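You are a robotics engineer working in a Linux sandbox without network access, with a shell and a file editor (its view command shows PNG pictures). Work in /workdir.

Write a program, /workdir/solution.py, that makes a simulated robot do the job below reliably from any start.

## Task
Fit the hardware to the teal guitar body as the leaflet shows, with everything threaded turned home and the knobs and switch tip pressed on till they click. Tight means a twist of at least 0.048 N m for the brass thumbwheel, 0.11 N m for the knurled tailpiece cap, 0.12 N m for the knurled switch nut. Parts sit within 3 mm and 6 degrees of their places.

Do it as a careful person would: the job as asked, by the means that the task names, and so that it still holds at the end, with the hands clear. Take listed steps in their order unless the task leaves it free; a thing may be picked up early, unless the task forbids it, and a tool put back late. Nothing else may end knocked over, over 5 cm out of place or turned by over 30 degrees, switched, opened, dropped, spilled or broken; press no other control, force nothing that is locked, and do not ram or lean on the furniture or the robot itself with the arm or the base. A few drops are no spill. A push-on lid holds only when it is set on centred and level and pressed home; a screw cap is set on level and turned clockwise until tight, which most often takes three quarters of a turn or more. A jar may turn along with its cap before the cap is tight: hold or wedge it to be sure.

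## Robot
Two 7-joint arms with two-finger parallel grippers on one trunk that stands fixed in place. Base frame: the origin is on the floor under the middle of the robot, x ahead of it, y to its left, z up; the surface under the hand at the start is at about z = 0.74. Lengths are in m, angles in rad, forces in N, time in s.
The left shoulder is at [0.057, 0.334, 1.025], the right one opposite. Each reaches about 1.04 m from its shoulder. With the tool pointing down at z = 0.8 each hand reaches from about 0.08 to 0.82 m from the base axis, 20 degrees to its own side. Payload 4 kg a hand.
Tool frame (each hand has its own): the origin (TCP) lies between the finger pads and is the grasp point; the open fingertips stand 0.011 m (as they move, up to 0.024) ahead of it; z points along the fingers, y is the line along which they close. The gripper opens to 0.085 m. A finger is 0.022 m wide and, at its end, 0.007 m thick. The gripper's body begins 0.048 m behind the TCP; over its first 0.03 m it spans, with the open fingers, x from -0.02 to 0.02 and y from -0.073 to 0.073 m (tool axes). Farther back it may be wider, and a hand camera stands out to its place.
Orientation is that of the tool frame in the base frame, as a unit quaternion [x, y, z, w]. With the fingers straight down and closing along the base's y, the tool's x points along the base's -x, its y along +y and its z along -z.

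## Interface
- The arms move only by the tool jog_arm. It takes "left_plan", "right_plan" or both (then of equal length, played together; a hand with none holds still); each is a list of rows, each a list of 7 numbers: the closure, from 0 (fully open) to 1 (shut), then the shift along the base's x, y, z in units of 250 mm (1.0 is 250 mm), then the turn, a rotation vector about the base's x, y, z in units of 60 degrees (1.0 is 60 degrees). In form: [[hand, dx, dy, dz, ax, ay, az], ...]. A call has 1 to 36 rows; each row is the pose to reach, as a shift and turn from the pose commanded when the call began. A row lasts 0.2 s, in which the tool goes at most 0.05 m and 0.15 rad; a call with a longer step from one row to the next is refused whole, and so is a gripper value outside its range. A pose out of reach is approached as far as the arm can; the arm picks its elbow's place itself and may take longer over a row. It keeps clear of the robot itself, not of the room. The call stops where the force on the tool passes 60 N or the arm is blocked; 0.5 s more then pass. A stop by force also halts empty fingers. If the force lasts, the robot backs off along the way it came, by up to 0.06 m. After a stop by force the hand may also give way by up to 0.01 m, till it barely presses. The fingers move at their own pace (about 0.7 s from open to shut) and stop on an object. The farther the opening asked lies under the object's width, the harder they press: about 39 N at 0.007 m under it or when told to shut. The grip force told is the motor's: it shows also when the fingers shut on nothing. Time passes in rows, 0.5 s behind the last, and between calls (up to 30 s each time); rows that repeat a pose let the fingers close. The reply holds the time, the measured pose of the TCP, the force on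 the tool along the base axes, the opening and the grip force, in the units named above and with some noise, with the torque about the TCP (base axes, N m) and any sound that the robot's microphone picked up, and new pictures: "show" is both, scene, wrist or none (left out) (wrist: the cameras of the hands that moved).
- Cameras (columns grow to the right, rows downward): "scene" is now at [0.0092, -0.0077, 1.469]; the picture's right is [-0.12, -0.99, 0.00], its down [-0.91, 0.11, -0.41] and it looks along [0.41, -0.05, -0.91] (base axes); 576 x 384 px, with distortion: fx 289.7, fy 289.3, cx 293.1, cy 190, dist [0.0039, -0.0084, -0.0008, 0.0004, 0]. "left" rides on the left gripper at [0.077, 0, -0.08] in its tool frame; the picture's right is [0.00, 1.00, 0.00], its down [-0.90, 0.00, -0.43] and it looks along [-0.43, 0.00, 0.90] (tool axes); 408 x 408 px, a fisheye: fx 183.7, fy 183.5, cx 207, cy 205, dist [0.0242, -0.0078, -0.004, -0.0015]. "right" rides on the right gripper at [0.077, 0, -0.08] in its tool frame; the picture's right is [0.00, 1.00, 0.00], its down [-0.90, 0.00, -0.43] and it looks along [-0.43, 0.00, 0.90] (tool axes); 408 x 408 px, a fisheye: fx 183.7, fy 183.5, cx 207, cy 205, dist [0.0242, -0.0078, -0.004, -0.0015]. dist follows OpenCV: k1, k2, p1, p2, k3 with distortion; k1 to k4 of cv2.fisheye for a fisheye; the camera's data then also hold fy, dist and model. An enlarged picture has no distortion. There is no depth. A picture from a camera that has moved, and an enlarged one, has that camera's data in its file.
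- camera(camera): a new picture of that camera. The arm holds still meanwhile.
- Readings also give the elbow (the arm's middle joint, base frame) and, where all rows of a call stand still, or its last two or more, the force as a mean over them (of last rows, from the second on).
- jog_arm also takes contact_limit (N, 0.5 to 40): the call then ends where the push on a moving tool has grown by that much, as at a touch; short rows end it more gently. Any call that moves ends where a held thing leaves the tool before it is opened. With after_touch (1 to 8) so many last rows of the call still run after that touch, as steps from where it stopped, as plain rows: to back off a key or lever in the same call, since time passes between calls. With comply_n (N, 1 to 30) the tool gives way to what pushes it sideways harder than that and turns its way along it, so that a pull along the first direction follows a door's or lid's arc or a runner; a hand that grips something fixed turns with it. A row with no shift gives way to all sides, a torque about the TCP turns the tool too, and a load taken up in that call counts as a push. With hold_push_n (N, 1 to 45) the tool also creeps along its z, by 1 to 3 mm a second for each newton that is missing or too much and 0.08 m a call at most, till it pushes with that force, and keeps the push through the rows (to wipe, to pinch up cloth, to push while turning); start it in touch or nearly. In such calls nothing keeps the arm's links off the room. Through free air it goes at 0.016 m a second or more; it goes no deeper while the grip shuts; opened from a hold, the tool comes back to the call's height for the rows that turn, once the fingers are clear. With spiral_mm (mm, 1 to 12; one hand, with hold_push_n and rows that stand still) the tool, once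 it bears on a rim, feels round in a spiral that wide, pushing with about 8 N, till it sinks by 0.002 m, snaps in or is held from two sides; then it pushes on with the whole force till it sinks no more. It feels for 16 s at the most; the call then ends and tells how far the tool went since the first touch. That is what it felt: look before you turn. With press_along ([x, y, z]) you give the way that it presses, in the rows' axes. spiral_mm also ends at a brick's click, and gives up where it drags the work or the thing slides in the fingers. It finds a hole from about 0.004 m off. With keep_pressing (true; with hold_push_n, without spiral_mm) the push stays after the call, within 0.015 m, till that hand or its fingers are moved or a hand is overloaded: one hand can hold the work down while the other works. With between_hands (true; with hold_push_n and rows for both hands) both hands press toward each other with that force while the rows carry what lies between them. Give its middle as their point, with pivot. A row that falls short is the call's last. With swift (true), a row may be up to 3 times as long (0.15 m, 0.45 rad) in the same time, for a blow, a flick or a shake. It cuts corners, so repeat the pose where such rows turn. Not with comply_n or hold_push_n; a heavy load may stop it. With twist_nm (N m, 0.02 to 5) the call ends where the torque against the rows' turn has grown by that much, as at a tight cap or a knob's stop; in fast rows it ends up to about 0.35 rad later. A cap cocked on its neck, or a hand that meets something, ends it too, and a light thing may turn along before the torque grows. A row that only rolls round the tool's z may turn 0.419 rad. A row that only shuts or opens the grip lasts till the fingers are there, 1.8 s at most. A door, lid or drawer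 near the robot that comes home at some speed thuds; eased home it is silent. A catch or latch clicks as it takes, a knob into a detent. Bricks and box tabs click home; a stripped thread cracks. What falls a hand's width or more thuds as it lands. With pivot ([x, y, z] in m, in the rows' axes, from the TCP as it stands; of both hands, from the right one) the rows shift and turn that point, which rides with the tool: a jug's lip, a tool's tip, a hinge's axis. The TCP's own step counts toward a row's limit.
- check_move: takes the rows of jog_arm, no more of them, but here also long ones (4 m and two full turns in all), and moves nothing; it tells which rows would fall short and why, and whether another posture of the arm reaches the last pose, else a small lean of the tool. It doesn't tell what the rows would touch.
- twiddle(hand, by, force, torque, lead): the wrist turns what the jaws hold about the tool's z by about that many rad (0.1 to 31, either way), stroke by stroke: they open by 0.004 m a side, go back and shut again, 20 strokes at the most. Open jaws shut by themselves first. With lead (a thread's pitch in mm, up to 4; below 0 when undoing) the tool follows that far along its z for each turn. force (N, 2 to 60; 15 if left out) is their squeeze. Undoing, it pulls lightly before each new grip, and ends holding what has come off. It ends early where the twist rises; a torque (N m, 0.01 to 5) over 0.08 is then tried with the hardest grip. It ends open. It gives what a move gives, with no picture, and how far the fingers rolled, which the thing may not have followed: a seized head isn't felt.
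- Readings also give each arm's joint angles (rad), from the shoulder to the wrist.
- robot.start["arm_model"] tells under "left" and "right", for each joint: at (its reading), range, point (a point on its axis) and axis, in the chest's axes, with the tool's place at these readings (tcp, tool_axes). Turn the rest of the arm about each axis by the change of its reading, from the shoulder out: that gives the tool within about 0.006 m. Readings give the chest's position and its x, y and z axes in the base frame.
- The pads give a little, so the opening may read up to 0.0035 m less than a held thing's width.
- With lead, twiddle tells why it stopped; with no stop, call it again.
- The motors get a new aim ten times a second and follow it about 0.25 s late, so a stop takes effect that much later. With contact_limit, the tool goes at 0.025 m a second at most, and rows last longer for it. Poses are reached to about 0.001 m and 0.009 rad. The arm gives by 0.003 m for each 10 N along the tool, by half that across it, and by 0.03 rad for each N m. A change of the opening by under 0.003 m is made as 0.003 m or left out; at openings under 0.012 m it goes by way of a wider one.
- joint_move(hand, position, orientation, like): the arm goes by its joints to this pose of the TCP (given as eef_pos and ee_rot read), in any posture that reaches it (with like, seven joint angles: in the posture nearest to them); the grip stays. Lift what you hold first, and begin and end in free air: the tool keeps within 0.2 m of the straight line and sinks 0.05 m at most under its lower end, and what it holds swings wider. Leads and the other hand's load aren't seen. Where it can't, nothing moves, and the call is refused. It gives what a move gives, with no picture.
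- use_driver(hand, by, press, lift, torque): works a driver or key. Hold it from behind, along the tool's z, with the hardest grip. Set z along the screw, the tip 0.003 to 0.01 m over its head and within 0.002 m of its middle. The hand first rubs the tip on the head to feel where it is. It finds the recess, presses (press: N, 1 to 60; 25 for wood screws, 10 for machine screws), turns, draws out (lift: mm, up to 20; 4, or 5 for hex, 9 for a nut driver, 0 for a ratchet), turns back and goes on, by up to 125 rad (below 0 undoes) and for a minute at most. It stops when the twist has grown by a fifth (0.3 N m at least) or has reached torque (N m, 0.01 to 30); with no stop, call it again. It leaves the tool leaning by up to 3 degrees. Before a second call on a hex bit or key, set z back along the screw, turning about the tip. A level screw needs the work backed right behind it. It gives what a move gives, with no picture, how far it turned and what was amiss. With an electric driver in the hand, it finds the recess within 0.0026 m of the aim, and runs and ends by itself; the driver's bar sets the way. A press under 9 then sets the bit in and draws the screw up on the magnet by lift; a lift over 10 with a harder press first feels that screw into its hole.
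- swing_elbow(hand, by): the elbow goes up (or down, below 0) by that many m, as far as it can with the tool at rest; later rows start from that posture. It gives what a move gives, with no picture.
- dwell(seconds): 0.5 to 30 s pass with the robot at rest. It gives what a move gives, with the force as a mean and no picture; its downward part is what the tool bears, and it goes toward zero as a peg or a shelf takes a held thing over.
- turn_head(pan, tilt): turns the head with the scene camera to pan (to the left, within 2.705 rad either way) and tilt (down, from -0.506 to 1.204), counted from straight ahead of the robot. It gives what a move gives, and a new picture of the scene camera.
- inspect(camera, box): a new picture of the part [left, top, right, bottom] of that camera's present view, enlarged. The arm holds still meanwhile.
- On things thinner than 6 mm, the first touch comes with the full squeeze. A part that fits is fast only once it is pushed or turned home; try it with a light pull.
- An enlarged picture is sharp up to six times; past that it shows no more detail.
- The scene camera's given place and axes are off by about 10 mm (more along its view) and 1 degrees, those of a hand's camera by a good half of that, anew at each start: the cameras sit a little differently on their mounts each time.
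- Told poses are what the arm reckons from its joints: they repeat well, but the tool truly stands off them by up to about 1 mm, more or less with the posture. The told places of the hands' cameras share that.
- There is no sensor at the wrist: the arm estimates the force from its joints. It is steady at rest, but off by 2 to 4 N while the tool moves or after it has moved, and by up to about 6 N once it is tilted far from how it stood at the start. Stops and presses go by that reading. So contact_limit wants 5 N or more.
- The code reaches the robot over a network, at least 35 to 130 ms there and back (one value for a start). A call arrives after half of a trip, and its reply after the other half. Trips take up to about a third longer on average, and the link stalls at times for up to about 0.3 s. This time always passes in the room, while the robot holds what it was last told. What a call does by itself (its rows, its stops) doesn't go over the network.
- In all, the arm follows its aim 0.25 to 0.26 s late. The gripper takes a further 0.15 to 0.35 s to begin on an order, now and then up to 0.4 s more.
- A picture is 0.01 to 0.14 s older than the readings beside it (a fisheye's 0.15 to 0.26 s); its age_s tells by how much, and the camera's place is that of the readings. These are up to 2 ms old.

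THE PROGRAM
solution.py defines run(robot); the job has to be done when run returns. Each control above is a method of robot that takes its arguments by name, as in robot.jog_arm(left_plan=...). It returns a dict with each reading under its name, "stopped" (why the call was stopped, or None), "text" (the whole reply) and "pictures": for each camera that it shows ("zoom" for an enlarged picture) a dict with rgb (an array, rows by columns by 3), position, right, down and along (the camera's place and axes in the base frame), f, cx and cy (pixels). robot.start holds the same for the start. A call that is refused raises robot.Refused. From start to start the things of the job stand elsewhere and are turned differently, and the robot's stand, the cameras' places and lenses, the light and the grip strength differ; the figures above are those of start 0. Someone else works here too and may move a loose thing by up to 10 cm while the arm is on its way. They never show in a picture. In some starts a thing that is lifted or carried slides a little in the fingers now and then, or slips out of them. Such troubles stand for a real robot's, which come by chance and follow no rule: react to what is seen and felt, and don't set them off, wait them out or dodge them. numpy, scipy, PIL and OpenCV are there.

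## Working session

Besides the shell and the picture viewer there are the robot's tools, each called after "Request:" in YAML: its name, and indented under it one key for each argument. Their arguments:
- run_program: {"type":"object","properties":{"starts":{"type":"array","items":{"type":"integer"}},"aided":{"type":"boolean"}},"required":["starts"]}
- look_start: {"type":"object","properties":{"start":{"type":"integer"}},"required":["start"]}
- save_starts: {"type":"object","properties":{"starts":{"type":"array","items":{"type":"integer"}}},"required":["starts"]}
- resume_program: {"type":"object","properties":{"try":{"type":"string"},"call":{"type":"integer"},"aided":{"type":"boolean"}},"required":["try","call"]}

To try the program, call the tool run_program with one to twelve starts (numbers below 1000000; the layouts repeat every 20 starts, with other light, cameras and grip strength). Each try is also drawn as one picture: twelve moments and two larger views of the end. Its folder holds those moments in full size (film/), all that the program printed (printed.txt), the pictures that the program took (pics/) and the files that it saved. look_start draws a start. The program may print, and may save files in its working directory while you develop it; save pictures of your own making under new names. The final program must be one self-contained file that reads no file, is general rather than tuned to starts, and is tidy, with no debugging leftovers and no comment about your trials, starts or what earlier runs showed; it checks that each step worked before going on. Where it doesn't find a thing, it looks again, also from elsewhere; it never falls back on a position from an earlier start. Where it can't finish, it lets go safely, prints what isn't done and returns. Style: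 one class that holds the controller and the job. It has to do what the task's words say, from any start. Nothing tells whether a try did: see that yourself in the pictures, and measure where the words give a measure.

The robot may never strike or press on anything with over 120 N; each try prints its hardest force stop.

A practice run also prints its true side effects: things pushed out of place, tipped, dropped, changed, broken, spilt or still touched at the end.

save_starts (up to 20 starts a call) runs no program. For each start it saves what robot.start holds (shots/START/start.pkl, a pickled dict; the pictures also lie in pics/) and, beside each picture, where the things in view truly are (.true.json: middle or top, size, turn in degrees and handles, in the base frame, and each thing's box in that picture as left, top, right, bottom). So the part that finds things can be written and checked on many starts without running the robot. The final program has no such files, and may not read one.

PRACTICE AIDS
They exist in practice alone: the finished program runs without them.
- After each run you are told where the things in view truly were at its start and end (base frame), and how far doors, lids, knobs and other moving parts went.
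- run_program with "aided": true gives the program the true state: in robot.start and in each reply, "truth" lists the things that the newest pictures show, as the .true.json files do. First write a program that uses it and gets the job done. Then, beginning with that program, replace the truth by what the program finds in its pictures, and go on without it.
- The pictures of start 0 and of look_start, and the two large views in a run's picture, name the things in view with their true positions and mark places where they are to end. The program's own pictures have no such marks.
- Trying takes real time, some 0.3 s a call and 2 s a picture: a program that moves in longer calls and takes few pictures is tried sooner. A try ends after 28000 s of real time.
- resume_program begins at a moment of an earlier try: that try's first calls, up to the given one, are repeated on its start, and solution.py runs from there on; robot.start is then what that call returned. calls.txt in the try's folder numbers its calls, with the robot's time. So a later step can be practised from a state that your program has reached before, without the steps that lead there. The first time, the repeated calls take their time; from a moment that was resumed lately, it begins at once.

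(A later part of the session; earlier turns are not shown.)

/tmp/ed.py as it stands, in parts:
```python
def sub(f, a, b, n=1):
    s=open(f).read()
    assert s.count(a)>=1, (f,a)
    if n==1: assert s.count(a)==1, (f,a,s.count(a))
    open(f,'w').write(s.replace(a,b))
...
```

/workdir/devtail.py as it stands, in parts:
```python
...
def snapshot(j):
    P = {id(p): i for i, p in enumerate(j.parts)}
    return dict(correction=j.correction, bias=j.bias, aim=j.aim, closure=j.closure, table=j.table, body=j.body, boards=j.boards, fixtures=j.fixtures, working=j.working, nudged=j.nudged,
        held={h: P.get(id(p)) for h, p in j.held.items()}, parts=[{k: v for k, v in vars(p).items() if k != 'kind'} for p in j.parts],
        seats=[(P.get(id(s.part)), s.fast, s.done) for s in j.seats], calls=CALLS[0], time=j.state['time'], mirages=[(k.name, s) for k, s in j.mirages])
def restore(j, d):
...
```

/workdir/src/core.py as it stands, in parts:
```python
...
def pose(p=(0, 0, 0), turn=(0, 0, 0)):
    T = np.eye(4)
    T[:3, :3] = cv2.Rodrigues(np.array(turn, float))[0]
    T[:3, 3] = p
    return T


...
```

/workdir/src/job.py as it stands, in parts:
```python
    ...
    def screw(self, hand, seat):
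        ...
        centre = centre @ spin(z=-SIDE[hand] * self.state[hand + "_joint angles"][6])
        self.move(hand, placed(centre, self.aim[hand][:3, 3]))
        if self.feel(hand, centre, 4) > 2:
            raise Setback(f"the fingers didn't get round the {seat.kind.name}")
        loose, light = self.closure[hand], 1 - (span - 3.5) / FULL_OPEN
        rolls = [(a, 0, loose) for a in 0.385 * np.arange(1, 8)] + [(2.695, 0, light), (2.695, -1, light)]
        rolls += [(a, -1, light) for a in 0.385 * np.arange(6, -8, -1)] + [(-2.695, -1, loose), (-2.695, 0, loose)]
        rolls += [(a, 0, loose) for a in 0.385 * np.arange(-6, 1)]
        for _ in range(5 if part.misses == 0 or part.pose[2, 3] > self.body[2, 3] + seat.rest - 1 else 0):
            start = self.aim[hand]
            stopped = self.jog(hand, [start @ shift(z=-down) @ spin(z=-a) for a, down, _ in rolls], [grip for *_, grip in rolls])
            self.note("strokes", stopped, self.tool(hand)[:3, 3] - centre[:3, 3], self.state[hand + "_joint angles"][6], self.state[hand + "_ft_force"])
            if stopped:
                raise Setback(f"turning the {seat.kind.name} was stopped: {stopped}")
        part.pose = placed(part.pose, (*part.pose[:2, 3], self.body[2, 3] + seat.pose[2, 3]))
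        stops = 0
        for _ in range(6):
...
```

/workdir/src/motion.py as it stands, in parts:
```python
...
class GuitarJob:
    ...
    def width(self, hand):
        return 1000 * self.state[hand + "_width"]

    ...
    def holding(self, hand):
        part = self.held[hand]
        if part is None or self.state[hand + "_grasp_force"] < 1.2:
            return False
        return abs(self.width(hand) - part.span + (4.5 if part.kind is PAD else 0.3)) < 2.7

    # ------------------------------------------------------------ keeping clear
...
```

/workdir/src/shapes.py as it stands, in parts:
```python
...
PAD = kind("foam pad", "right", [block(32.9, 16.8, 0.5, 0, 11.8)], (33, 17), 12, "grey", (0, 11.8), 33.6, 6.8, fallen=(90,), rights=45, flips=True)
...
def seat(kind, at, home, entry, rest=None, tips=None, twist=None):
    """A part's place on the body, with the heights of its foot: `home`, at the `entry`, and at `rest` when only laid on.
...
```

```bash
cd /workdir && cat src/fit.py src/find.py
```

```text
# ---------------------------------------------------------------- fitting models to pictures
#
# A sighting holds a view, edge samples of a model, and the chain of poses that carries the samples into the
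# camera's frame. A link of the chain is a fixed pose or the name of one that is sought.

def chained(chain, sought):
    T = np.eye(4)
    for link in chain:
        T = T @ (sought[link] if isinstance(link, str) else link)
    return T


def behind_boxes(boxes, eye, points):
    ray = points - eye
    ray = np.where(np.abs(ray) < 1e-9, 1e-9, ray)[:, None]
    a, b = (boxes[:, 0] - eye) / ray, (boxes[:, 1] - eye) / ray
    enter, leave = np.minimum(a, b).max(axis=2), np.maximum(a, b).min(axis=2)
    return ((enter < leave) & (enter < 0.995) & (leave > 0)).any(axis=1)


def sight(view, solids, T, chain=("thing",), step=1.5, others=()):
    """The edges of solids at pose T that this view can show, as a sighting of the poses in `chain`."""
    eye = apply(inverse(T), view.camera[:3, 3])
    points, tangents = all_edges(solids, eye, step)
    keep = in_frame(view.lens, project(view.lens, apply(inverse(view.camera) @ T, points)), -30)
    points, tangents = points[keep], tangents[keep]
    keep = ~hidden(solids, points, eye)
    for other, at in others:
        M = inverse(at) @ T
        keep &= ~hidden(other, apply(M, points), apply(M, eye), margin=0.3)
    M = inverse(view.tool) @ T
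    keep &= ~behind_boxes(gripper_boxes(view.width), apply(M, eye), apply(M, points))
    return Record(view=view, points=points[keep], tangents=tangents[keep], chain=[inverse(view.camera), *chain])


def image_edges(view, M, points, tangents):
    """The samples in the camera's frame, their pixels, the edges' normals there, and which of them can be used."""
    seen = apply(M, points)
    pixels = project(view.lens, seen)
    run = project(view.lens, seen + 0.1 * tangents @ M[:3, :3].T) - pixels
    length = np.linalg.norm(run, axis=1)
    usable = in_frame(view.lens, pixels, 4) & (seen[:, 2] > 20)
    usable &= length > 0.03 * view.lens.fx / np.linalg.norm(seen, axis=1)
    return seen, pixels, run[:, ::-1] * (1, -1) / np.maximum(length, 1e-9)[:, None], usable


def edge_terms(sighting, M, reach):
    """For each usable sample: where it is, how its pixel follows it, how far off its edge lies, and a weight."""
    view = sighting.view
    seen, pixels, normals, usable = image_edges(view, M, sighting.points, sighting.tangents)
    if usable.sum() < 3:
        return None
    seen, pixels, normals = seen[usable], pixels[usable], normals[usable]
    slope = np.column_stack([((project(view.lens, seen + d) - pixels) * normals).sum(axis=1) / 0.01 for d in 0.01 * np.eye(3)])
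    scale = np.linalg.norm(slope, axis=1)
    span = np.maximum(reach * scale, 1.5)
    strength, offset = edge_strength(view, pixels, normals, int(min(np.median(span), 40)) + 1)
    best = np.arange(len(seen)), (strength ** 2 * np.exp(-0.5 * (offset / (0.6 * span[:, None])) ** 2)).argmax(axis=1)
    miss, strength = offset[best], strength[best]
    return Record(seen=seen, slope=slope, miss=miss, usable=usable,
                  weight=strength ** 2 / (1 + (miss / (0.35 * span)) ** 2) ** 2,
                  support=np.minimum(1.25 * strength, 1) * np.exp(-0.5 * (miss / np.maximum(0.4 * scale, 1.0)) ** 2))


def adjust(sightings, sought, priors, reaches):
    """Moves the sought poses till the models' edges lie on those in the pictures, looking less far each round.

    `priors` gives for each of them a pose and its spread along and about that pose's own axes.
    """
    sought = dict(sought)
    column = {name: slice(6 * i, 6 * i + 6) for i, name in enumerate(priors)}
    for reach in reaches:
        A, b = np.zeros((6 * len(priors),) * 2), np.zeros(6 * len(priors))
        for name, (centre, spread) in priors.items():
            stiffness = np.diag(1 / np.square(spread)) if np.ndim(spread) == 1 else spread
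            A[column[name], column[name]] += stiffness
            b[column[name]] += stiffness @ twist_of(inverse(sought[name]) @ centre)
        for s in sightings:
            terms = edge_terms(s, chained(s.chain, sought), reach)
            if terms is None:
                continue
            J = np.zeros((len(terms.miss), len(b)))
            for i, link in enumerate(s.chain):
                if isinstance(link, str) and link in column:
                    M = chained(s.chain[:i + 1], sought)
                    slope = terms.slope @ M[:3, :3]
                    J[:, column[link]] = np.c_[slope, np.cross(apply(inverse(M), terms.seen), slope)]
            weight = terms.weight / max(1.0, reach ** 2)
            A += J.T @ (J * weight[:, None])
            b += J.T @ (weight * terms.miss)
        step = np.linalg.solve(A, b)
        for name in priors:
            sought[name] = sought[name] @ pose(step[column[name]][:3], step[column[name]][3:])
    return sought


def support(sightings, sought):
    """The share of the models' edges that the pictures bear out."""
    terms = [edge_terms(s, chained(s.chain, sought), 0.6) for s in sightings]
    found = [t.support for t in terms if t is not None]
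    return float(np.concatenate(found).sum() / max(sum(map(len, found)), 20)) if found else 0.0


def edge_field(view, angle, tolerance):
    """How strongly each pixel has an edge with its normal at `angle` within `tolerance` pixels."""
    if not hasattr(view, "field"):
        gx, gy = (cv2.Sobel(view.image, cv2.CV_32F, *d) / 8 for d in ((1, 0), (0, 1)))
        c, s = (cv2.GaussianBlur(v.sum(axis=2), (0, 0), 1.0) for v in (gx * gx - gy * gy, 2 * gx * gy))
        power = np.hypot(c, s) + 1e-6
        level = np.sqrt(power)
        ridge = level > 0.8 * cv2.dilate(level, np.ones((3, 3), np.uint8))
        clear = np.maximum(level - 0.8 * view.grain - 0.5, 0) * ridge
        view.field = c / power, s / power, clear / (clear + 1.5 + view.grain)
    c, s, clear = view.field
    field = clear * np.clip(2.2 * (c * math.cos(2 * angle) + s * math.sin(2 * angle)) - 1.0, 0, 1)
    size = 2 * max(int(round(tolerance)), 1) + 1
    field = cv2.dilate(field.astype(np.float32), cv2.getStructuringElement(cv2.MORPH_ELLIPSE, (size, size)))
    return cv2.blur(field, (size // 2 * 2 - 1,) * 2)


def best_move(sightings, sought, name, turns, shifts, tolerance):
    """Tries every turn with every shift on one sought pose, in its own axes, and gives the best."""
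    scores = np.zeros((len(turns), len(shifts)))
    for s in sightings:
        distance = np.linalg.norm(apply(chained(s.chain, sought), s.points), axis=1).mean() if len(s.points) else 1e9
        fields = np.stack([edge_field(s.view, k * math.pi / 8, tolerance * s.view.lens.fx / distance) for k in range(8)])
        lead = chained(s.chain[:[isinstance(link, str) and link == name for link in s.chain].index(True) + 1], sought)
        for i, turn in enumerate(turns):
            M = chained(s.chain, {**sought, name: sought[name] @ turn})
            seen, _, normals, _ = image_edges(s.view, M, s.points, s.tangents)
            bins = np.round(np.arctan2(normals[:, 1], normals[:, 0]) * 8 / math.pi).astype(int) % 8
            pixels = project(s.view.lens, (seen + (shifts @ lead[:3, :3].T)[:, None]).astype(np.float32))
            u, v = np.clip(np.round(pixels), 0, np.array(s.view.lens.size) - 1).astype(int).transpose(2, 0, 1)
            scores[i] += (fields[bins, v, u] * in_frame(s.view.lens, pixels)).sum(axis=1)
    i, j = np.unravel_index(scores.argmax(), scores.shape)
    return sought[name] @ shift(*shifts[j]) @ turns[i]


def lattice(x, y, z, step):
    axes = [step * np.arange(-int(n / step), int(n / step) + 1) for n in (x, y, z)]
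    return np.stack(np.meshgrid(*axes), axis=-1).reshape(-1, 3)




# ---------------------------------------------------------------- searching the bench
#
# A chart lays pictures from several places flat on the bench. An edge at some height falls on the same spot
# from all of them only in the chart's layer for that height.

MARGIN = 60
FREE, LEVEL, STEADY = (4, 4, 4, 0.2, 0.2, 0.1), (4, 4, 1, 3e-4, 3e-4, 0.1), (3, 3, 0.4, 0.003, 0.003, 0.03)


def chart_of(views, low, high, level):
    low, size = np.floor(low) - MARGIN, np.ceil(np.subtract(high, low)).astype(int) + 2 * MARGIN
    x, y = np.meshgrid(*(low[i] + np.arange(2 * size[i], dtype=np.float32) / 2 for i in (0, 1)), indexing="ij")
    ground, stations = np.dstack([x, y, np.full_like(x, level)]), {}
    for view in views:
        M = inverse(view.camera)
        rows, columns = np.nonzero(in_frame(view.lens, project(view.lens, apply(M, ground[::16, ::16]))))
        if not len(rows):
            continue
        part = tuple(slice(max(16 * v.min() - 16, 0), 16 * v.max() + 32) for v in (rows, columns))
        pixels = project(view.lens, apply(M, ground[part]))
        flat, seen = Record(image=sample(view.image, pixels), grain=view.grain), in_frame(view.lens, pixels, 4)
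        fields = stations.setdefault(view.stop, (view.camera[:3, 3], np.zeros((8, *size), np.float32)))[1]
        for k in range(8):
            field = (edge_field(flat, -k * math.pi / 8, 2) * seen)[::2, ::2]
            kept = fields[k, part[0].start // 2:, part[1].start // 2:][:field.shape[0], :field.shape[1]]
            np.maximum(kept, field, out=kept)
    for _, fields in stations.values():
        fields -= 0.6 * np.stack([cv2.GaussianBlur(f, (0, 0), 4) for f in fields])
    return Record(low=low, size=size, level=level, stations=list(stations.values()), layers={})


def layer(chart, z):
    if z not in chart.layers:
        total = np.zeros((8, *chart.size), np.float32)
        for eye, fields in chart.stations:
            scale = (eye[2] - chart.level) / (eye[2] - z)
            x, y = (eye[:2] - chart.low) * (1 - scale)
            for k in range(8):
                total[k] += cv2.warpAffine(fields[k], np.array([[scale, 0, y], [0, scale, x]]), tuple(chart.size[::-1]),
                                           flags=cv2.INTER_LINEAR | cv2.WARP_INVERSE_MAP)
        chart.layers[z] = (total * (120 / len(chart.stations))).astype(np.int8)
    return chart.layers[z]


def match(chart, points, tangents, margin):
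    """For each spot of the chart, how well it shows these edges when they are shifted there."""
    rows, columns = chart.size - 2 * margin
    total = np.zeros((rows, columns), np.int16)
    bins = np.round(np.arctan2(tangents[:, 1], tangents[:, 0]) * 8 / math.pi).astype(int) % 8
    for (i, j), z, k in zip(np.round(points[:, :2]).astype(int) + margin, np.round(points[:, 2] / 2) * 2, bins):
        total += layer(chart, z)[k, i:i + rows, j:j + columns]
    return total * np.float32(1 / (120 * len(points)))


def best_matches(chart, points, tangents, turns, count, apart, margin=np.array([MARGIN, MARGIN])):
    best, which = np.full(chart.size - 2 * margin, -1, np.float32), np.zeros(chart.size - 2 * margin, int)
    for n, M in enumerate(turns):
        score = match(chart, apply(M, points), tangents @ M[:3, :3].T, margin)
        np.putmask(which, score > best, n)
        np.maximum(best, score, out=best)
    found = []
    for _ in range(count):
        i, j = np.unravel_index(best.argmax(), best.shape)
        found.append(shift(*(chart.low + margin + (i, j))) @ turns[which[i, j]])
        cv2.circle(best, (int(j), int(i)), int(apart), -1, -1)
    return found


def middle_of(kind, T):
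    return apply(T, (0, 0, kind.height / 2))


def outline_of_solids(solids, T):
    return apply(T, np.vstack([rim_samples(s, k, 3.0)[0] for s in solids if not s.hollow for k in range(len(s.z))]))


def outline_of(kind, T):
    """Points on a part's outer edges."""
    if not hasattr(kind, "outline"):
        kind.outline = outline_of_solids(kind.solids, np.eye(4))
    return apply(T, kind.outline)


def filling_of(kind, T):
    """Points all through a part."""
    points = lattice(*kind.half, kind.height / 2, min(kind.half[1] / 7, kind.height / 4)) + (0, 0, kind.height / 2)
    return apply(T, points[inside(kind.solids, points, -0.7)][::3])


def tilt_of(T):
    return math.acos(min(1.0, max(-1.0, T[2, 2])))


def resting(kind, tilt, pitch=0):
    """A part tipped about its length and across it, with its middle over the origin and its lowest point at height 0."""
    T = spin(y=math.radians(pitch)) @ spin(x=math.radians(tilt)) @ shift(z=-kind.height / 2)
    return shift(z=-outline_of(kind, T)[:, 2].min()) @ T


def seen_from_above(kind, T, count=56):
    """The nearly level edges that a part shows from above."""
    eye = apply(inverse(T), (0, 0, 2000))
    points, tangents = all_edges(kind.solids, eye, 1.0)
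    keep = ~hidden(kind.solids, points, eye, -0.4) & (np.abs(tangents @ T[2, :3]) < 0.6)
    pick = np.unique(np.linspace(0, keep.sum() - 1, count).astype(int))
    return apply(T, points[keep][pick]), tangents[keep][pick] @ T[:3, :3].T


def attitudes(kind, effort):
    """The tilts and pitches at which to seek a part: as laid out, also as fallen, or leaning on something."""
    if effort < 2:
        return [(tilt, 0) for tilt in (kind.rests if effort else kind.usual)]
    tilts = range(0, 181, 20) if kind.round else range(0, 180 if kind.flips else 360, 30)
    return list(itertools.product(tilts, (0,) if kind.round else (0, 18, -18)))


def candidates(chart, kind, tilt, pitch, floors, count):
    """The likeliest places for a kind of part in one attitude."""
    rest = resting(kind, tilt, pitch)
    points, tangents = seen_from_above(kind, rest)
    span = 180 if not kind.round else 360 if tilt % 180 else 1
    turns = [shift(z=z) @ spin(z=a) for z in floors for a in np.radians(np.arange(0, span, 15 if kind.round else 3))]
    return [T @ rest for T in best_matches(chart, points, tangents, turns, count, max(kind.half[1], 6))]


def showing(views, kind, T):
    """From each place, the view that shows a part best, and another if it is cut off in that."""
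    points, ranked = outline_of(kind, T), {}
    for view in views:
        seen = apply(inverse(view.camera), points)
        share, sharpness = in_frame(view.lens, project(view.lens, seen)).mean(), view.lens.fx / max(seen[0, 2], 1)
        if share > 0.2 and sharpness > 0.7:
            ranked.setdefault(view.stop, []).append((share * sharpness, share, view))
    ranked = [sorted(some, key=lambda entry: -entry[0]) for some in ranked.values()]
    return [entry[2] for some in ranked for entry in some[:1 if some[0][1] > 0.85 else 2]]


def fit_part(kind, T, views, spread=FREE, reaches=(3, 2.2, 1.5, 1, 0.7), others=()):
    """A part's pose fitted to views from where it is roughly known, and how well they bear it out."""
    centre = shift(*middle_of(kind, T))
    link, found = inverse(centre) @ T, {"thing": centre}
    stiffness = np.diag(np.array(spread) ** -2.0)
    if kind.round:
        stiffness[3:, 3:] += 1e6 * np.outer(T[:3, 2], T[:3, 2])
    for some in (reaches[:2], reaches[2:]):
        seen = [sight(view, kind.solids, found["thing"] @ link, ("thing", link), 1.2 if kind.round else 2.5, others)
                for view in views]
        found = adjust(seen, found, {"thing": (centre, stiffness)}, some)
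    return found["thing"] @ link, support(seen, found)


def colour_of(kind, T, views):
    """A part's red, green and blue in the view that shows it with the least glare."""
    points, colours = filling_of(kind, T), [np.full(3, 255.0)]
    for view in views:
        pixels = project(view.lens, apply(inverse(view.camera), points))
        if in_frame(view.lens, pixels).mean() > 0.2:
            colours.append(np.median(sample(view.image, pixels[in_frame(view.lens, pixels)]), axis=0))
    return min(colours, key=sum) + 1


def off_colour(kind, colour):
    """From 0 if a colour suits a kind of part, to 1 if it can't be one."""
    (low, high), value = np.array(TONES[kind.tone]).T, np.array([colour[0] / 250, *(colour[1:] / colour[0])])
    return float(min(np.maximum(np.maximum(low - value, value - high), 0).sum() / 0.15, 1))


def lying_level(kind, T, tilt, floor):
    """The pose nearest to T in which a part rests squarely on a floor."""
    way = heading(T[:3, 2]) + math.pi / 2 if kind.round and 0 < tilt < 180 else heading(T[:3, 0])
    if not kind.round and tilt % 180 and T[2, 1] < 0:
        way += math.pi
    return shift(*middle_of(kind, T)[:2], floor) @ spin(z=way) @ resting(kind, tilt)


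def settle(kind, T, views, floors, others=()):
    """Fits a part from each way in which it may be resting near T: the best pose and its support."""
    tilt = min(kind.rests, key=lambda rest: abs(rest - math.degrees(tilt_of(T))))
    tilts = [rest for rest in kind.rests if rest != TIPPED and (rest == tilt or not kind.round)]
    tries = [(T, FREE)] + [(lying_level(kind, T, rest, floor), LEVEL) for floor in floors for rest in tilts]
    if not kind.round:
        middle = shift(*middle_of(kind, T)[:2], floors[0] + kind.height / 2 + 5)
        flat = inverse(middle) @ lying_level(kind, T, tilt, floors[0] + 5)
        tries += [(middle @ spin(0.15 * math.cos(a), 0.15 * math.sin(a)) @ flat, FREE) for a in np.arange(8) * math.pi / 4]
    fits = [(*fit_part(kind, start, views, spread, others=others), spread is LEVEL) for start, spread in tries]
    return max(fits, key=lambda fit: fit[1] + 0.04 * fit[2] + kind.bonus * (tilt_of(fit[0]) < 0.8))[:2]


def overlap(a, b):
    """Whether two parts cover some of the same bench."""
    hulls = [cv2.convexHull(np.float32(outline_of(p.kind, p.pose)[:, :2])) for p in (a, b)]
    return cv2.intersectConvexConvex(*hulls)[0] > 0.2 * min(map(cv2.contourArea, hulls))


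def floors_for(kind, floors):
    """The heights at which a kind of part may rest: the flat ones come on little stands."""
    return floors + [floors[0] + BOARD_HEIGHT + STAND_HEIGHT] * (kind.height < 7)


def find_parts(chart, views, wanted, floors, possible, effort, least):
    """Picks out the wanted kinds of part in a chart, where it is `possible` for them to be and they fit at `least` so well."""
    pool = []
    for kind in {kind.name: kind for kind in wanted}.values():
        levels = floors_for(kind, floors) + [floors[0] + 4] * (not kind.round)
        heights = np.arange(floors[0], max(floors) + 27, 5.0) if effort == 2 else levels
        for tilt, pitch in attitudes(kind, effort):
            for T in candidates(chart, kind, tilt, pitch, heights, (10 if kind.round else 5) // max(effort, 1)):
                part, near = Record(kind=kind, pose=T, levels=levels, settled=False), showing(views, kind, T)
                if near and off_colour(kind, colour_of(kind, T, near)) < 1:
                    part.pose, part.support = fit_part(kind, T, near)
                    part.doubt = (0.4 * off_colour(kind, colour_of(kind, part.pose, near))
                                  + 0.04 * (tilt > 0) + 0.12 * (tilt == 180) - kind.bonus * (tilt in kind.usual))
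                    pool.append(part)
    found, wanted = [], [kind.name for kind in wanted]
    while pool:
        part = max(pool, key=lambda p: p.support - p.doubt + 0.15 * (not p.settled))
        if not part.settled:
            part.pose, part.support = settle(part.kind, part.pose, showing(views, part.kind, part.pose), part.levels)
            part.settled = True
            continue
        if part.support - part.doubt < least:
            break
        pool = [p for p in pool if p is not part]
        if possible(part.kind, part.pose):
            found.append(part)
            wanted.remove(part.kind.name)
            pool = [p for p in pool if p.kind.name in wanted and not overlap(p, part)]
    return found


def find_board(chart, views, table):
    points, tangents = rim_samples(BOARD[0], 1, 6.0)
    turns = [shift(z=table) @ spin(z=a) for a in np.radians(np.arange(-7, 7.1, 0.7))]
    T = best_matches(chart, points, tangents, turns, 1, 1, np.array([176, 124]))[0]
    seen = [sight(view, BOARD, T, step=4.0) for view in views]
    found = adjust(seen, {"thing": T}, {"thing": (T, [4, 4, 2, 1e-5, 1e-5, 0.02])}, (2, 1.5, 1, 0.7))
    return found["thing"], support(seen, found)


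def prism(points, berth=0.0):
    return cv2.convexHull(np.float32(points[:, :2]))[:, 0], points[:, 2].max(), berth


def find_leaflet(view, body, table):
    """The wedge that the leaflet stands on, as a flight of prisms."""
    T = shift(body[0, 3] + 215, body[1, 3], table)
    seen = [sight(view, LEAFLET, T @ LEAFLET_LEAN, ("stand", LEAFLET_LEAN), 8.0)]
    turns = [spin(z=a) for a in np.radians(np.arange(-18, 18.1, 1))]
    T = best_move(seen, {"stand": T}, "stand", turns, lattice(80, 120, 0, 4.0), 3.0)
    T = adjust(seen, {"stand": T}, {"stand": (T, [5, 5, 2, 1e-4, 1e-4, 0.03])}, (6, 4, 3, 2))["stand"]
    return [prism(apply(T, [(x, y, z + 24) for x in (0.577 * z, 180) for y in (-211, 211)]), 5.0) for z in range(0, 265, 24)]


def find_rag(views, low, high, table):
    """The outline of the red rag, if the views show it within a rectangle."""
    x, y = np.meshgrid(np.arange(low[0], high[0], 4.0), np.arange(low[1], high[1], 4.0), indexing="ij")
    ground, red = np.dstack([x, y, np.full(x.shape, table + 10)]), np.zeros(x.shape, bool)
    for view in views:
        pixels = project(view.lens, apply(inverse(view.camera), ground))
        r, g, b = (sample(view.image, pixels) + 3).transpose(2, 0, 1)
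        red |= (r > 1.6 * g) & (g < 1.35 * b) & in_frame(view.lens, pixels)
    red = cv2.morphologyEx(np.uint8(red), cv2.MORPH_OPEN, np.ones((6, 6), np.uint8)) > 0
    return [prism(ground[red] + UP * RAG_HEIGHT)] if red.any() else []
```

```bash
cd /workdir && cat mock0.py exp7.py seed.py ed.py lg.sh; ls runs | tail -30
```

```text
# smoke test: kinematics only, perception stubbed; usage mock0.py [-v] starts
import sys,os,pickle,numpy as np,time as _t
os.makedirs('/tmp/mock',exist_ok=True); os.chdir('/tmp/mock')
G={'__name__':'sol'}; exec(compile(open('/workdir/solution.py').read(),'/workdir/solution.py','exec'),G); exec(open('/tmp/seed.py').read(),G); globals().update({k:v for k,v in G.items() if not k.startswith('__')})
cv2.setNumThreads(1)
G['support']=lambda *a:0.9; G['settle']=lambda k,T,*a,**o:(T,0.9); G['fit_part']=lambda k,T,*a,**o:(T,0.9); G['adjust']=lambda s,f,*a:f; G['best_move']=lambda s,f,n,*a:f[n]
G['off_colour']=lambda *a:0; G['colour_of']=lambda *a:0
G['sight']=lambda v,*a,**o:Record(view=v,points=np.zeros((1,3)),tangents=np.zeros((1,3)),chain=[])
G['prepare']=lambda rgb:(None,1)
GuitarJob.show=lambda *a:None
def search(j,hand,part): raise Setback('search '+part.kind.name)
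GuitarJob.search=search; GuitarJob.refind_body=lambda *a:None
class Robot:
    class Refused(Exception): pass
    def __init__(s,n):
        s.start=pickle.load(open(f'/workdir/shots/{n}/start.pkl','rb')); s.t=0; s.w={h:85. for h in HANDS}; s.T={}; s.q={h:s.start[h+'_joint angles'][6] for h in HANDS}; s.n=0; s.pics=0; s.warn=set(); s.span=0
        for h in HANDS:
            s.T[h]=shift(*(1000*np.array(s.start[h+'_eef_pos']))); s.T[h][:3,:3]=Rotation.from_quat(s.start[h+'_ee_rot']).as_matrix()
    def reply(s,stopped=None,text='',**k):
        s.n+=1; r=dict(time=s.t,stopped=stopped,text='chest axes\n'+text,pictures={},**k)
        for h in HANDS:
            r.update({h+'_eef_pos':s.T[h][:3,3]/1000,h+'_ee_rot':Rotation.from_matrix(s.T[h][:3,:3]).as_quat(),h+'_width':s.w[h]/1000,h+'_ft_force':[0,0,0],h+'_torque':[0,0,0],h+'_grasp_force':30,h+'_joint angles':[0]*6+[s.q[h]]})
        return r
    def jog_arm(s,left_plan=None,right_plan=None,**o):
        caller=[f.name for f in __import__('traceback').extract_stack()]
        for h,p in (('left',left_plan),('right',right_plan)):
            if not p: continue
            assert len(p)<=36; T0=s.T[h]
            for r in p:
                T=placed(pose(turn=np.array(r[4:])*math.pi/3)@T0,T0[:3,3]+250*np.array(r[1:4]))
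                assert norm(T[:3,3]-s.T[h][:3,3])<=50 and norm(turn_of(T@inverse(s.T[h])))<=(0.419 if 'screw' in caller else 0.15) and 0<=r[0]<=1,('row',r,caller)
                s.q[h]+=-SIDE[h]*(wrap(split_yaw(T)[0]-split_yaw(s.T[h])[0])-wrap(easy_yaw(h,T[:3,3])-easy_yaw(h,s.T[h][:3,3])))
                s.T[h]=T; s.w[h]=85*(1-r[0]); s.t+=0.2
                where=(h,[c for c in caller if c in('pick','set_down','line_up','insert','screw','press','check','park','calibrate')][-1:],s.seat)
                if abs(s.q[h])>3.0: s.warn.add(f'q7 {where}')
                if norm(to_wrist(h,T))>733: s.warn.add(f'reach {where}')
                if 'move' in caller and 'insert' not in caller and 'back_off' not in caller and caller[-5]!='pick' and CHECK:
                    room=s.j.headroom([apply(T,s.j.bulk(h))],[1]).min()
                    if room<1: s.warn.add(f'room {where}')
            if 'pick' in caller and 'grip' in caller: s.span=s.j.lastspan
            if 'let_go' in caller: s.span=0
            s.w[h]=max(s.w[h],s.span-(4.5 if s.span in (33.6,65.4) else .3) if s.span else 0)
        s.t+=0.7; return s.reply(text='heard: snap' if 'press' in caller else '')
    def dwell(s,seconds): s.t+=seconds; return s.reply()
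    def twiddle(s,**k): s.t+=10; return s.reply('twist')
    def pic(s,h):
        C=s.T[h]@CAMERA_MOUNT; s.pics+=1
        return dict(rgb=np.zeros((408,408,3),np.uint8),position=C[:3,3]/1000,right=C[:3,0],down=C[:3,1],along=C[:3,2],f=400,cx=204,cy=204)
    def camera(s,camera): r=s.reply(); r['pictures'][camera]=s.pic(camera); return r
    def inspect(s,camera,box): r=s.reply(); r['pictures']['zoom']=s.pic(camera); return r
_pg=GuitarJob.plan_grasp
def pg(j,*a):
    t=_t.time(); g=_pg(j,*a); j.robot.tp=max(j.robot.tp,_t.time()-t); j.lastspan=g.widths[1] if g else 0; return g
GuitarJob.plan_grasp=pg
_fit=GuitarJob.fit
def fit(j,hand,seat): j.robot.seat=j.seats.index(seat); return _fit(j,hand,seat)
GuitarJob.fit=fit; GuitarJob.get_ready=lambda *a:None
CHECK='-c' in sys.argv
for n in [a for a in sys.argv[1:] if a[0]!='-']:
    G['LOG']=open(f'log{n}.txt','w'); t=_t.time()
    R=Robot(int(n)); R.seat=-1; R.tp=0; j=R.j=seeded(R,int(n)); j.work(); j.finish(); print('START',n,'calls',R.n,'pics',R.pics,'sim %.0f'%R.t,'cpu %.0f plan %.1f'%(_t.time()-t,R.tp),sorted(R.warn),flush=True)
PLANS={0:[6,13,14],1:[0,2,4],2:[19,'cap',8,10],7:[12,'cap'],8:[8,15],15:['knob',17,19],16:['cap',8,10],18:[8,12,17],4:['cap',1,3,5],9:['cap',15,16,18],11:[15,16,6],12:[12,0,2,4]}
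def run(robot):
    j=seeded(robot); j.park('right'); j.park('left')
    for item in PLANS[j.s]:
        j.note('=====',item)
        if isinstance(item,str):
            p=max([p for p in j.parts if item in p.kind.name and p.pose is not None],key=lambda p:tilt_of(p.pose)); p.last_seen=p.pose[:3,3]; h=p.kind.hand
            def step():
                if p.pose is None: j.search(h,p)
                j.pick(h,p); j.set_down(h); j.locate(p,j.views_round(h,outline_of(p.kind,p.pose),0,14),9)
            j.persist(h,step,lambda:tilt_of(p.pose)<0.1,3)
        else:
            seat=j.seats[item]; h=seat.kind.hand
            if not j.persist(h,lambda:j.fit(h,seat),lambda:seat.done,3): j.persist(h,lambda:j.recover(h),lambda:True,1)
    j.finish()
# seed.py starts... -> /tmp/seed.py with calibration + found parts for dev experiments
import sys,pickle,glob,base64,zlib,numpy as np
out={}
for s in map(int,sys.argv[1:]):
    d=pickle.load(open(sorted(glob.glob(f'/workdir/runs/0[01]?_start{s}/survey.pkl'))[-1],'rb'))
    st=pickle.load(open(f'/workdir/shots/{s}/start.pkl','rb'))
    R=pickle.load(open(f'/workdir/found/{s}.pkl','rb'))
    out[s]=dict(key=list(st['left_eef_pos'])+list(st['right_eef_pos']),correction={h:v.tolist() for h,v in d['correction'].items()},body=d['body'].tolist(),table=float(d['body'][2,3]-44),
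        boards={h:R[h][0].tolist() for h in R},parts=[(p[0],p[1].round(5).tolist()) for h in R for p in R[h][1]])
open('/tmp/seed.py','w').write('SEED='+repr(out)+'''
def seeded(robot,s=None):
    j=GuitarJob(robot); key=np.r_[robot.start['left_eef_pos'],robot.start['right_eef_pos']]
    if s is None: s=min(SEED,key=lambda s:norm(key-SEED[s]['key']))
    d=SEED[s]; j.s=s; j.correction={h:np.array(v) for h,v in d['correction'].items()}; j.body=np.array(d['body']); j.table=d['table']
    j.boards={h:placed(np.array(b),(b[0][3],b[1][3],j.table)) for h,b in d['boards'].items()}
    def clean(T):
        T=np.array(T); u,_,vt=np.linalg.svd(T[:3,:3]); T[:3,:3]=u@vt; return T
    for n,T in d['parts']: next(p for p in j.parts if p.kind.name==n and p.pose is None).pose=clean(T)
    j.fixtures=[prism(j.body[:3,3]+np.array([(x,y,z+24-44) for x in (190+z*0.577,380) for y in (-220,220)]),5.0) for z in range(0,265,24)]
    return j
''')
def sub(f, a, b, n=1):
    s=open(f).read()
    assert s.count(a)>=1, (f,a)
    if n==1: assert s.count(a)==1, (f,a,s.count(a))
    open(f,'w').write(s.replace(a,b))
C='/workdir/src/core.py'; M='/workdir/src/motion.py'; S='/workdir/src/see.py'; G='/workdir/src/grasp.py'; J='/workdir/src/job.py'; F='/workdir/src/find.py'; H='/workdir/src/shapes.py'; FIT='/workdir/src/fit.py'
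#!/bin/bash
# lg.sh run start from to [maxlines]
cut -c1-230 runs/$1_start$2/log.txt | sed -n "/$3/,/$4/p" | sed -E 's/; the commanded pose.*//; s/ [0-9]+r #/ #/; s/yaw, tip.*cost/cost/; s/\| slid.*\] / /; s/ +/ /g' | awk '/ -> /{printf " <%s>", $NF; next}{printf "\n%s", $0}' | head -${5:-60}; echo
015_start0
015_start13
015_start14
015_start16
015_start3
016_start7
017_start0
017_start1
017_start11
017_start12
017_start15
017_start16
017_start18
017_start2
017_start4
017_start7
017_start8
017_start9
018_start20
018_start21
018_start22
018_start23
018_start24
018_start25
018_start26
018_start27
018_start28
018_start29
018_start30
018_start31
```

```bash
cd /workdir && cat offl.py stats.py mont.py; nproc; free -g
```

```text
import sys,pickle,glob,time,subprocess
subprocess.run("cd /workdir; cat src/core.py src/shapes.py src/fit.py $(for f in find motion see grasp job; do [ -f src/$f.py ] && echo src/$f.py; done) devtail.py > /tmp/lib_%d.py"%__import__('os').getpid(),shell=True)
exec(compile(open('/tmp/lib_%d.py'%__import__('os').getpid()).read().replace("open('log.txt', 'w')","__import__('sys').stdout"),'/tmp/lib_%d.py'%__import__('os').getpid(),'exec'))
exec(open('/tmp/seed.py').read())
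np.set_printoptions(precision=2,suppress=True,linewidth=170)
cv2.setNumThreads(1)
def unpack(d,corr=None):
    v=Record(**d); v.lens=Record(**v.lens)
    if v.rgb.ndim<3: v.rgb=cv2.imdecode(v.rgb,1)
    v.image,v.grain=prepare(v.rgb)
    if not hasattr(v,'stop'): v.stop=tuple(np.round(v.told[:3,3]/7))
    if corr is not None: v.camera=v.told@inverse(corr[v.hand])
    return v
def robot_of(s): return Record(start=pickle.load(open(f'/workdir/shots/{s%20}/start.pkl','rb')))
def job_of(s): return seeded(robot_of(s),s)
def load(s):
    d=pickle.load(open(sorted(glob.glob(f'/workdir/runs/0[01]?_start{s}/survey.pkl'))[-1],'rb'))
    return job_of(s),{k:[unpack(v,d['correction']) for v in x] for k,x in d['views'].items()}
def shown(run,name):
    d=pickle.load(open(sorted(glob.glob(f'/workdir/runs/{run}*/{name}*.pkl'))[0],'rb'))
    return restore(GuitarJob(robot_of(0)),d['job']),[unpack(v) for v in d['views']],d['poses']
def draw(v,items,scale=2,col=(255,0,255)):
    im=cv2.resize(v.rgb[:,:,::-1],None,fx=scale,fy=scale,interpolation=cv2.INTER_CUBIC)
    for sol,T in items:
        M=inverse(v.camera)@T; eye=inverse(M)[:3,3]
        P,_=all_edges(sol,eye,1.5); P=P[~hidden(sol,P,eye)]
        for u in project(v.lens,apply(M,P)):
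            u=(u+0.5)*scale-0.5
            if abs(u).max()<1e4: cv2.circle(im,(int(u[0]*8),int(u[1]*8)),5,col,-1,cv2.LINE_AA,3)
    return im
def tile(ims,cols,out='/tmp/o.png'):
    H=max(i.shape[0] for i in ims); W=max(i.shape[1] for i in ims)
    ims=[cv2.copyMakeBorder(i,0,H-i.shape[0],0,W-i.shape[1],0) for i in ims]
    while len(ims)%cols: ims.append(np.zeros((H,W,3),np.uint8))
    cv2.imwrite(out,np.vstack([np.hstack(ims[i:i+cols]) for i in range(0,len(ims),cols)]))
def ortho(views,low,high,z,ppm=1.5,items=(),prisms=()):
    x,y=np.meshgrid(np.arange(high[0],low[0],-1/ppm),np.arange(high[1],low[1],-1/ppm),indexing='ij')
    G=np.dstack([x,y,np.full_like(x,z)]); out=np.zeros(x.shape+(3,),np.uint8)
    for v in sorted(views,key=lambda v:v.lens.fx):
        px=project(v.lens,apply(inverse(v.camera),G)); ok=in_frame(v.lens,px)
        out[ok]=sample(v.rgb,px)[ok][:,::-1]
    eye=views[0].camera[:3,3]
    for name,sol,T in items:
        e=apply(inverse(T),eye); P,_=all_edges(sol,e,2.0); P=apply(T,P[~hidden(sol,P,e)])
        Q=eye+(P-eye)*((z-eye[2])/(P[:,2:]-eye[2]))
        U=np.c_[(high[1]-Q[:,1])*ppm,(high[0]-Q[:,0])*ppm]
        for u in U: cv2.circle(out,(int(u[0]*8),int(u[1]*8)),4,(255,0,255),-1,cv2.LINE_AA,3)
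        if len(U): cv2.putText(out,name,(int(U[:,0].min()),int(U[:,1].min())-2),0,0.38,(0,0,160),1,cv2.LINE_AA)
    for o,top,_ in prisms: cv2.polylines(out,[np.int32(np.c_[(high[1]-o[:,1])*ppm,(high[0]-o[:,0])*ppm])],True,(0,200,0),1)
    return out
TRUTH=pickle.load(open('/workdir/truth.pkl','rb'))
RECT={'left':((-185,200),(315,510)),'right':((-185,-545),(315,-215))}
KINDS=[PAD,SILVER,BLACK,RING,WHEEL,BRIDGE,BAR,CAP,JACK,WASHER,NUT,AMBER,VOLUME,TIP]
import sys,re,glob,collections,numpy as np
D=collections.defaultdict(lambda:collections.defaultdict(list))
for f in sorted(glob.glob(f'/workdir/runs/{sys.argv[1]}_start*/log.txt')):
    k=None
    for l in open(f):
        if m:=re.search(r'===== (.*) (\d+)',l): k=m[1]
        if not k: continue
        for key,pat in dict(exam=r'examined.*fit ([-\d.]+)',hover=r'hover .*? fit ([-\d.]+)',held=r'in hand.*\] ([\d.]+) \|',target=r'target.*fit ([\d.]+)',chk=r'checked \[.*fit ([\d.]+)',mis=r'checked \[.*\] ([\d.]+) fit',
            foot=r'lowered 0 foot ([-\d.]+)',circ=r'lowered ([1-9][\d.]*) foot',top=r'touched top ([-\d.]+)',clickz=r'pressed ([-\d.]+) .*\] 1 ',roll=r'fingers rolled: ([\d.]+)').items():
            if m:=re.search(pat,l): D[k][key].append(float(m[1]))
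for k,d in D.items():
    print(k+':','; '.join(f"{key} n{len(v)} {np.min(v):.2f}/{np.percentile(v,15):.2f}/{np.median(v):.2f}/{np.max(v):.2f}" for key,v in d.items() if key in sys.argv[2:] or len(sys.argv)==2))
import sys,cv2,glob,numpy as np
# usage: mont.py out cols scale files...
out=sys.argv[1]; cols=int(sys.argv[2]); sc=float(sys.argv[3]); fs=sys.argv[4:]
ims=[]
for f in fs:
    im=cv2.imread(f); im=cv2.resize(im,None,fx=sc,fy=sc,interpolation=cv2.INTER_AREA if sc<1 else cv2.INTER_CUBIC)
    cv2.putText(im,f.split('/')[-1][:-4],(2,12),0,0.4,(0,0,255),1); ims.append(im)
H=max(i.shape[0] for i in ims); W=max(i.shape[1] for i in ims)
ims=[cv2.copyMakeBorder(i,0,H-i.shape[0],0,W-i.shape[1],0) for i in ims]
while len(ims)%cols: ims.append(np.zeros((H,W,3),np.uint8))
cv2.imwrite(out,np.vstack([np.hstack(ims[i:i+cols]) for i in range(0,len(ims),cols)]))
2
               total        used        free      shared  buff/cache   available
Mem:               3           0           3           0           0           3
Swap:              0           0           0
```

```bash
cd /workdir && cat > /tmp/e.py <<'EOF'
exec(open('/workdir/ed.py').read())
sub(M,'''        return abs(self.width(hand) - part.span + (4.5 if part.kind is PAD else 0.3)) < 2.7
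''','''        return (6 if part.kind is PAD else part.span - 3) < self.width(hand) < part.span + 2.4
''')
sub(J,'''        for _ in range(5 if part.misses == 0 or part.pose[2, 3] > self.body[2, 3] + seat.rest - 1 else 0):''',
'''        for _ in range(5 if part.pose[2, 3] > self.body[2, 3] + seat.pose[2, 3] + 1.5 else 0):''')
sub('/workdir/devtail.py',"seats=[(P.get(id(s.part)), s.fast, s.done) for s in j.seats]","dropped=P.get(id(j.dropped)), seats=[(P.get(id(s.part)), s.fast, s.done) for s in j.seats]")
sub('/workdir/mock0.py',"s.span-(4.5 if s.span in (33.6,65.4) else .3)","s.span-.3")
sub('/workdir/mock0.py',"'line_up','insert'","'line_up','view_seat','insert'")
EOF
python3 /tmp/e.py; ls /tmp/seed.py || python3 seed.py $(seq 0 19); ./build.sh && (time python3 mock0.py -c 0 2 & python3 mock0.py -c 7 8; wait)
```

```text
/tmp/seed.py
Setback: the thumbwheel slides over its thread and must be turned over.
Setback: the thumbwheel slides over its thread and must be turned over.
Setback: the thumbwheel slides over its thread and must be turned over.
Setback: the thumbwheel slides over its thread and must be turned over.
Setback: the thumbwheel slides over its thread and must be turned over.
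Setback: the thumbwheel slides over its thread and must be turned over.
Setback: the thumbwheel slides over its thread and must be turned over.
Setback: the thumbwheel slides over its thread and must be turned over.
Not done: thumbwheel, thumbwheel, tailpiece, saddle bridge, tailpiece cap, tailpiece cap, jack plate, switch washer, switch nut, amber knob, amber knob, black knob, black knob, switch tip.
START 7 calls 536 pics 114 sim 629 cpu 56 plan 0.9 ["room ('left', ['pick'], 6)"]
Setback: the thumbwheel slides over its thread and must be turned over.
Setback: the thumbwheel slides over its thread and must be turned over.
Setback: the thumbwheel slides over its thread and must be turned over.
Setback: the thumbwheel slides over its thread and must be turned over.
Setback: the thumbwheel slides over its thread and must be turned over.
Setback: the thumbwheel slides over its thread and must be turned over.
Setback: the thumbwheel slides over its thread and must be turned over.
Setback: the thumbwheel slides over its thread and must be turned over.
Not done: thumbwheel, thumbwheel, tailpiece, saddle bridge, tailpiece cap, tailpiece cap, jack plate, switch washer, switch nut, amber knob, amber knob, black knob, black knob, switch tip.
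START 0 calls 537 pics 114 sim 653 cpu 62 plan 1.1 ["room ('left', ['pick'], 6)"]
Setback: the thumbwheel slides over its thread and must be turned over.
Setback: the thumbwheel slides over its thread and must be turned over.
Setback: the thumbwheel slides over its thread and must be turned over.
Setback: the thumbwheel slides over its thread and must be turned over.
Setback: the thumbwheel slides over its thread and must be turned over.
Setback: the thumbwheel slides over its thread and must be turned over.
Setback: the thumbwheel slides over its thread and must be turned over.
Setback: the thumbwheel slides over its thread and must be turned over.
Not done: thumbwheel, thumbwheel, tailpiece, saddle bridge, tailpiece cap, tailpiece cap, jack plate, switch washer, switch nut, amber knob, amber knob, black knob, black knob, switch tip.
START 8 calls 536 pics 114 sim 643 cpu 52 plan 1.0 ["room ('left', ['pick'], 6)"]
Setback: the thumbwheel slides over its thread and must be turned over.
Setback: the thumbwheel slides over its thread and must be turned over.
Setback: the thumbwheel slides over its thread and must be turned over.
Setback: the thumbwheel slides over its thread and must be turned over.
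Setback: the thumbwheel slides over its thread and must be turned over.
Setback: the thumbwheel slides over its thread and must be turned over.
Setback: the thumbwheel slides over its thread and must be turned over.
Setback: the thumbwheel slides over its thread and must be turned over.
Not done: thumbwheel, thumbwheel, tailpiece, saddle bridge, tailpiece cap, tailpiece cap, jack plate, switch washer, switch nut, amber knob, amber knob, black knob, black knob, switch tip.
START 2 calls 538 pics 114 sim 663 cpu 54 plan 1.0 ["room ('left', ['pick'], 6)"]
real	1m56.505s
user	1m54.227s
sys	0m1.470s
```

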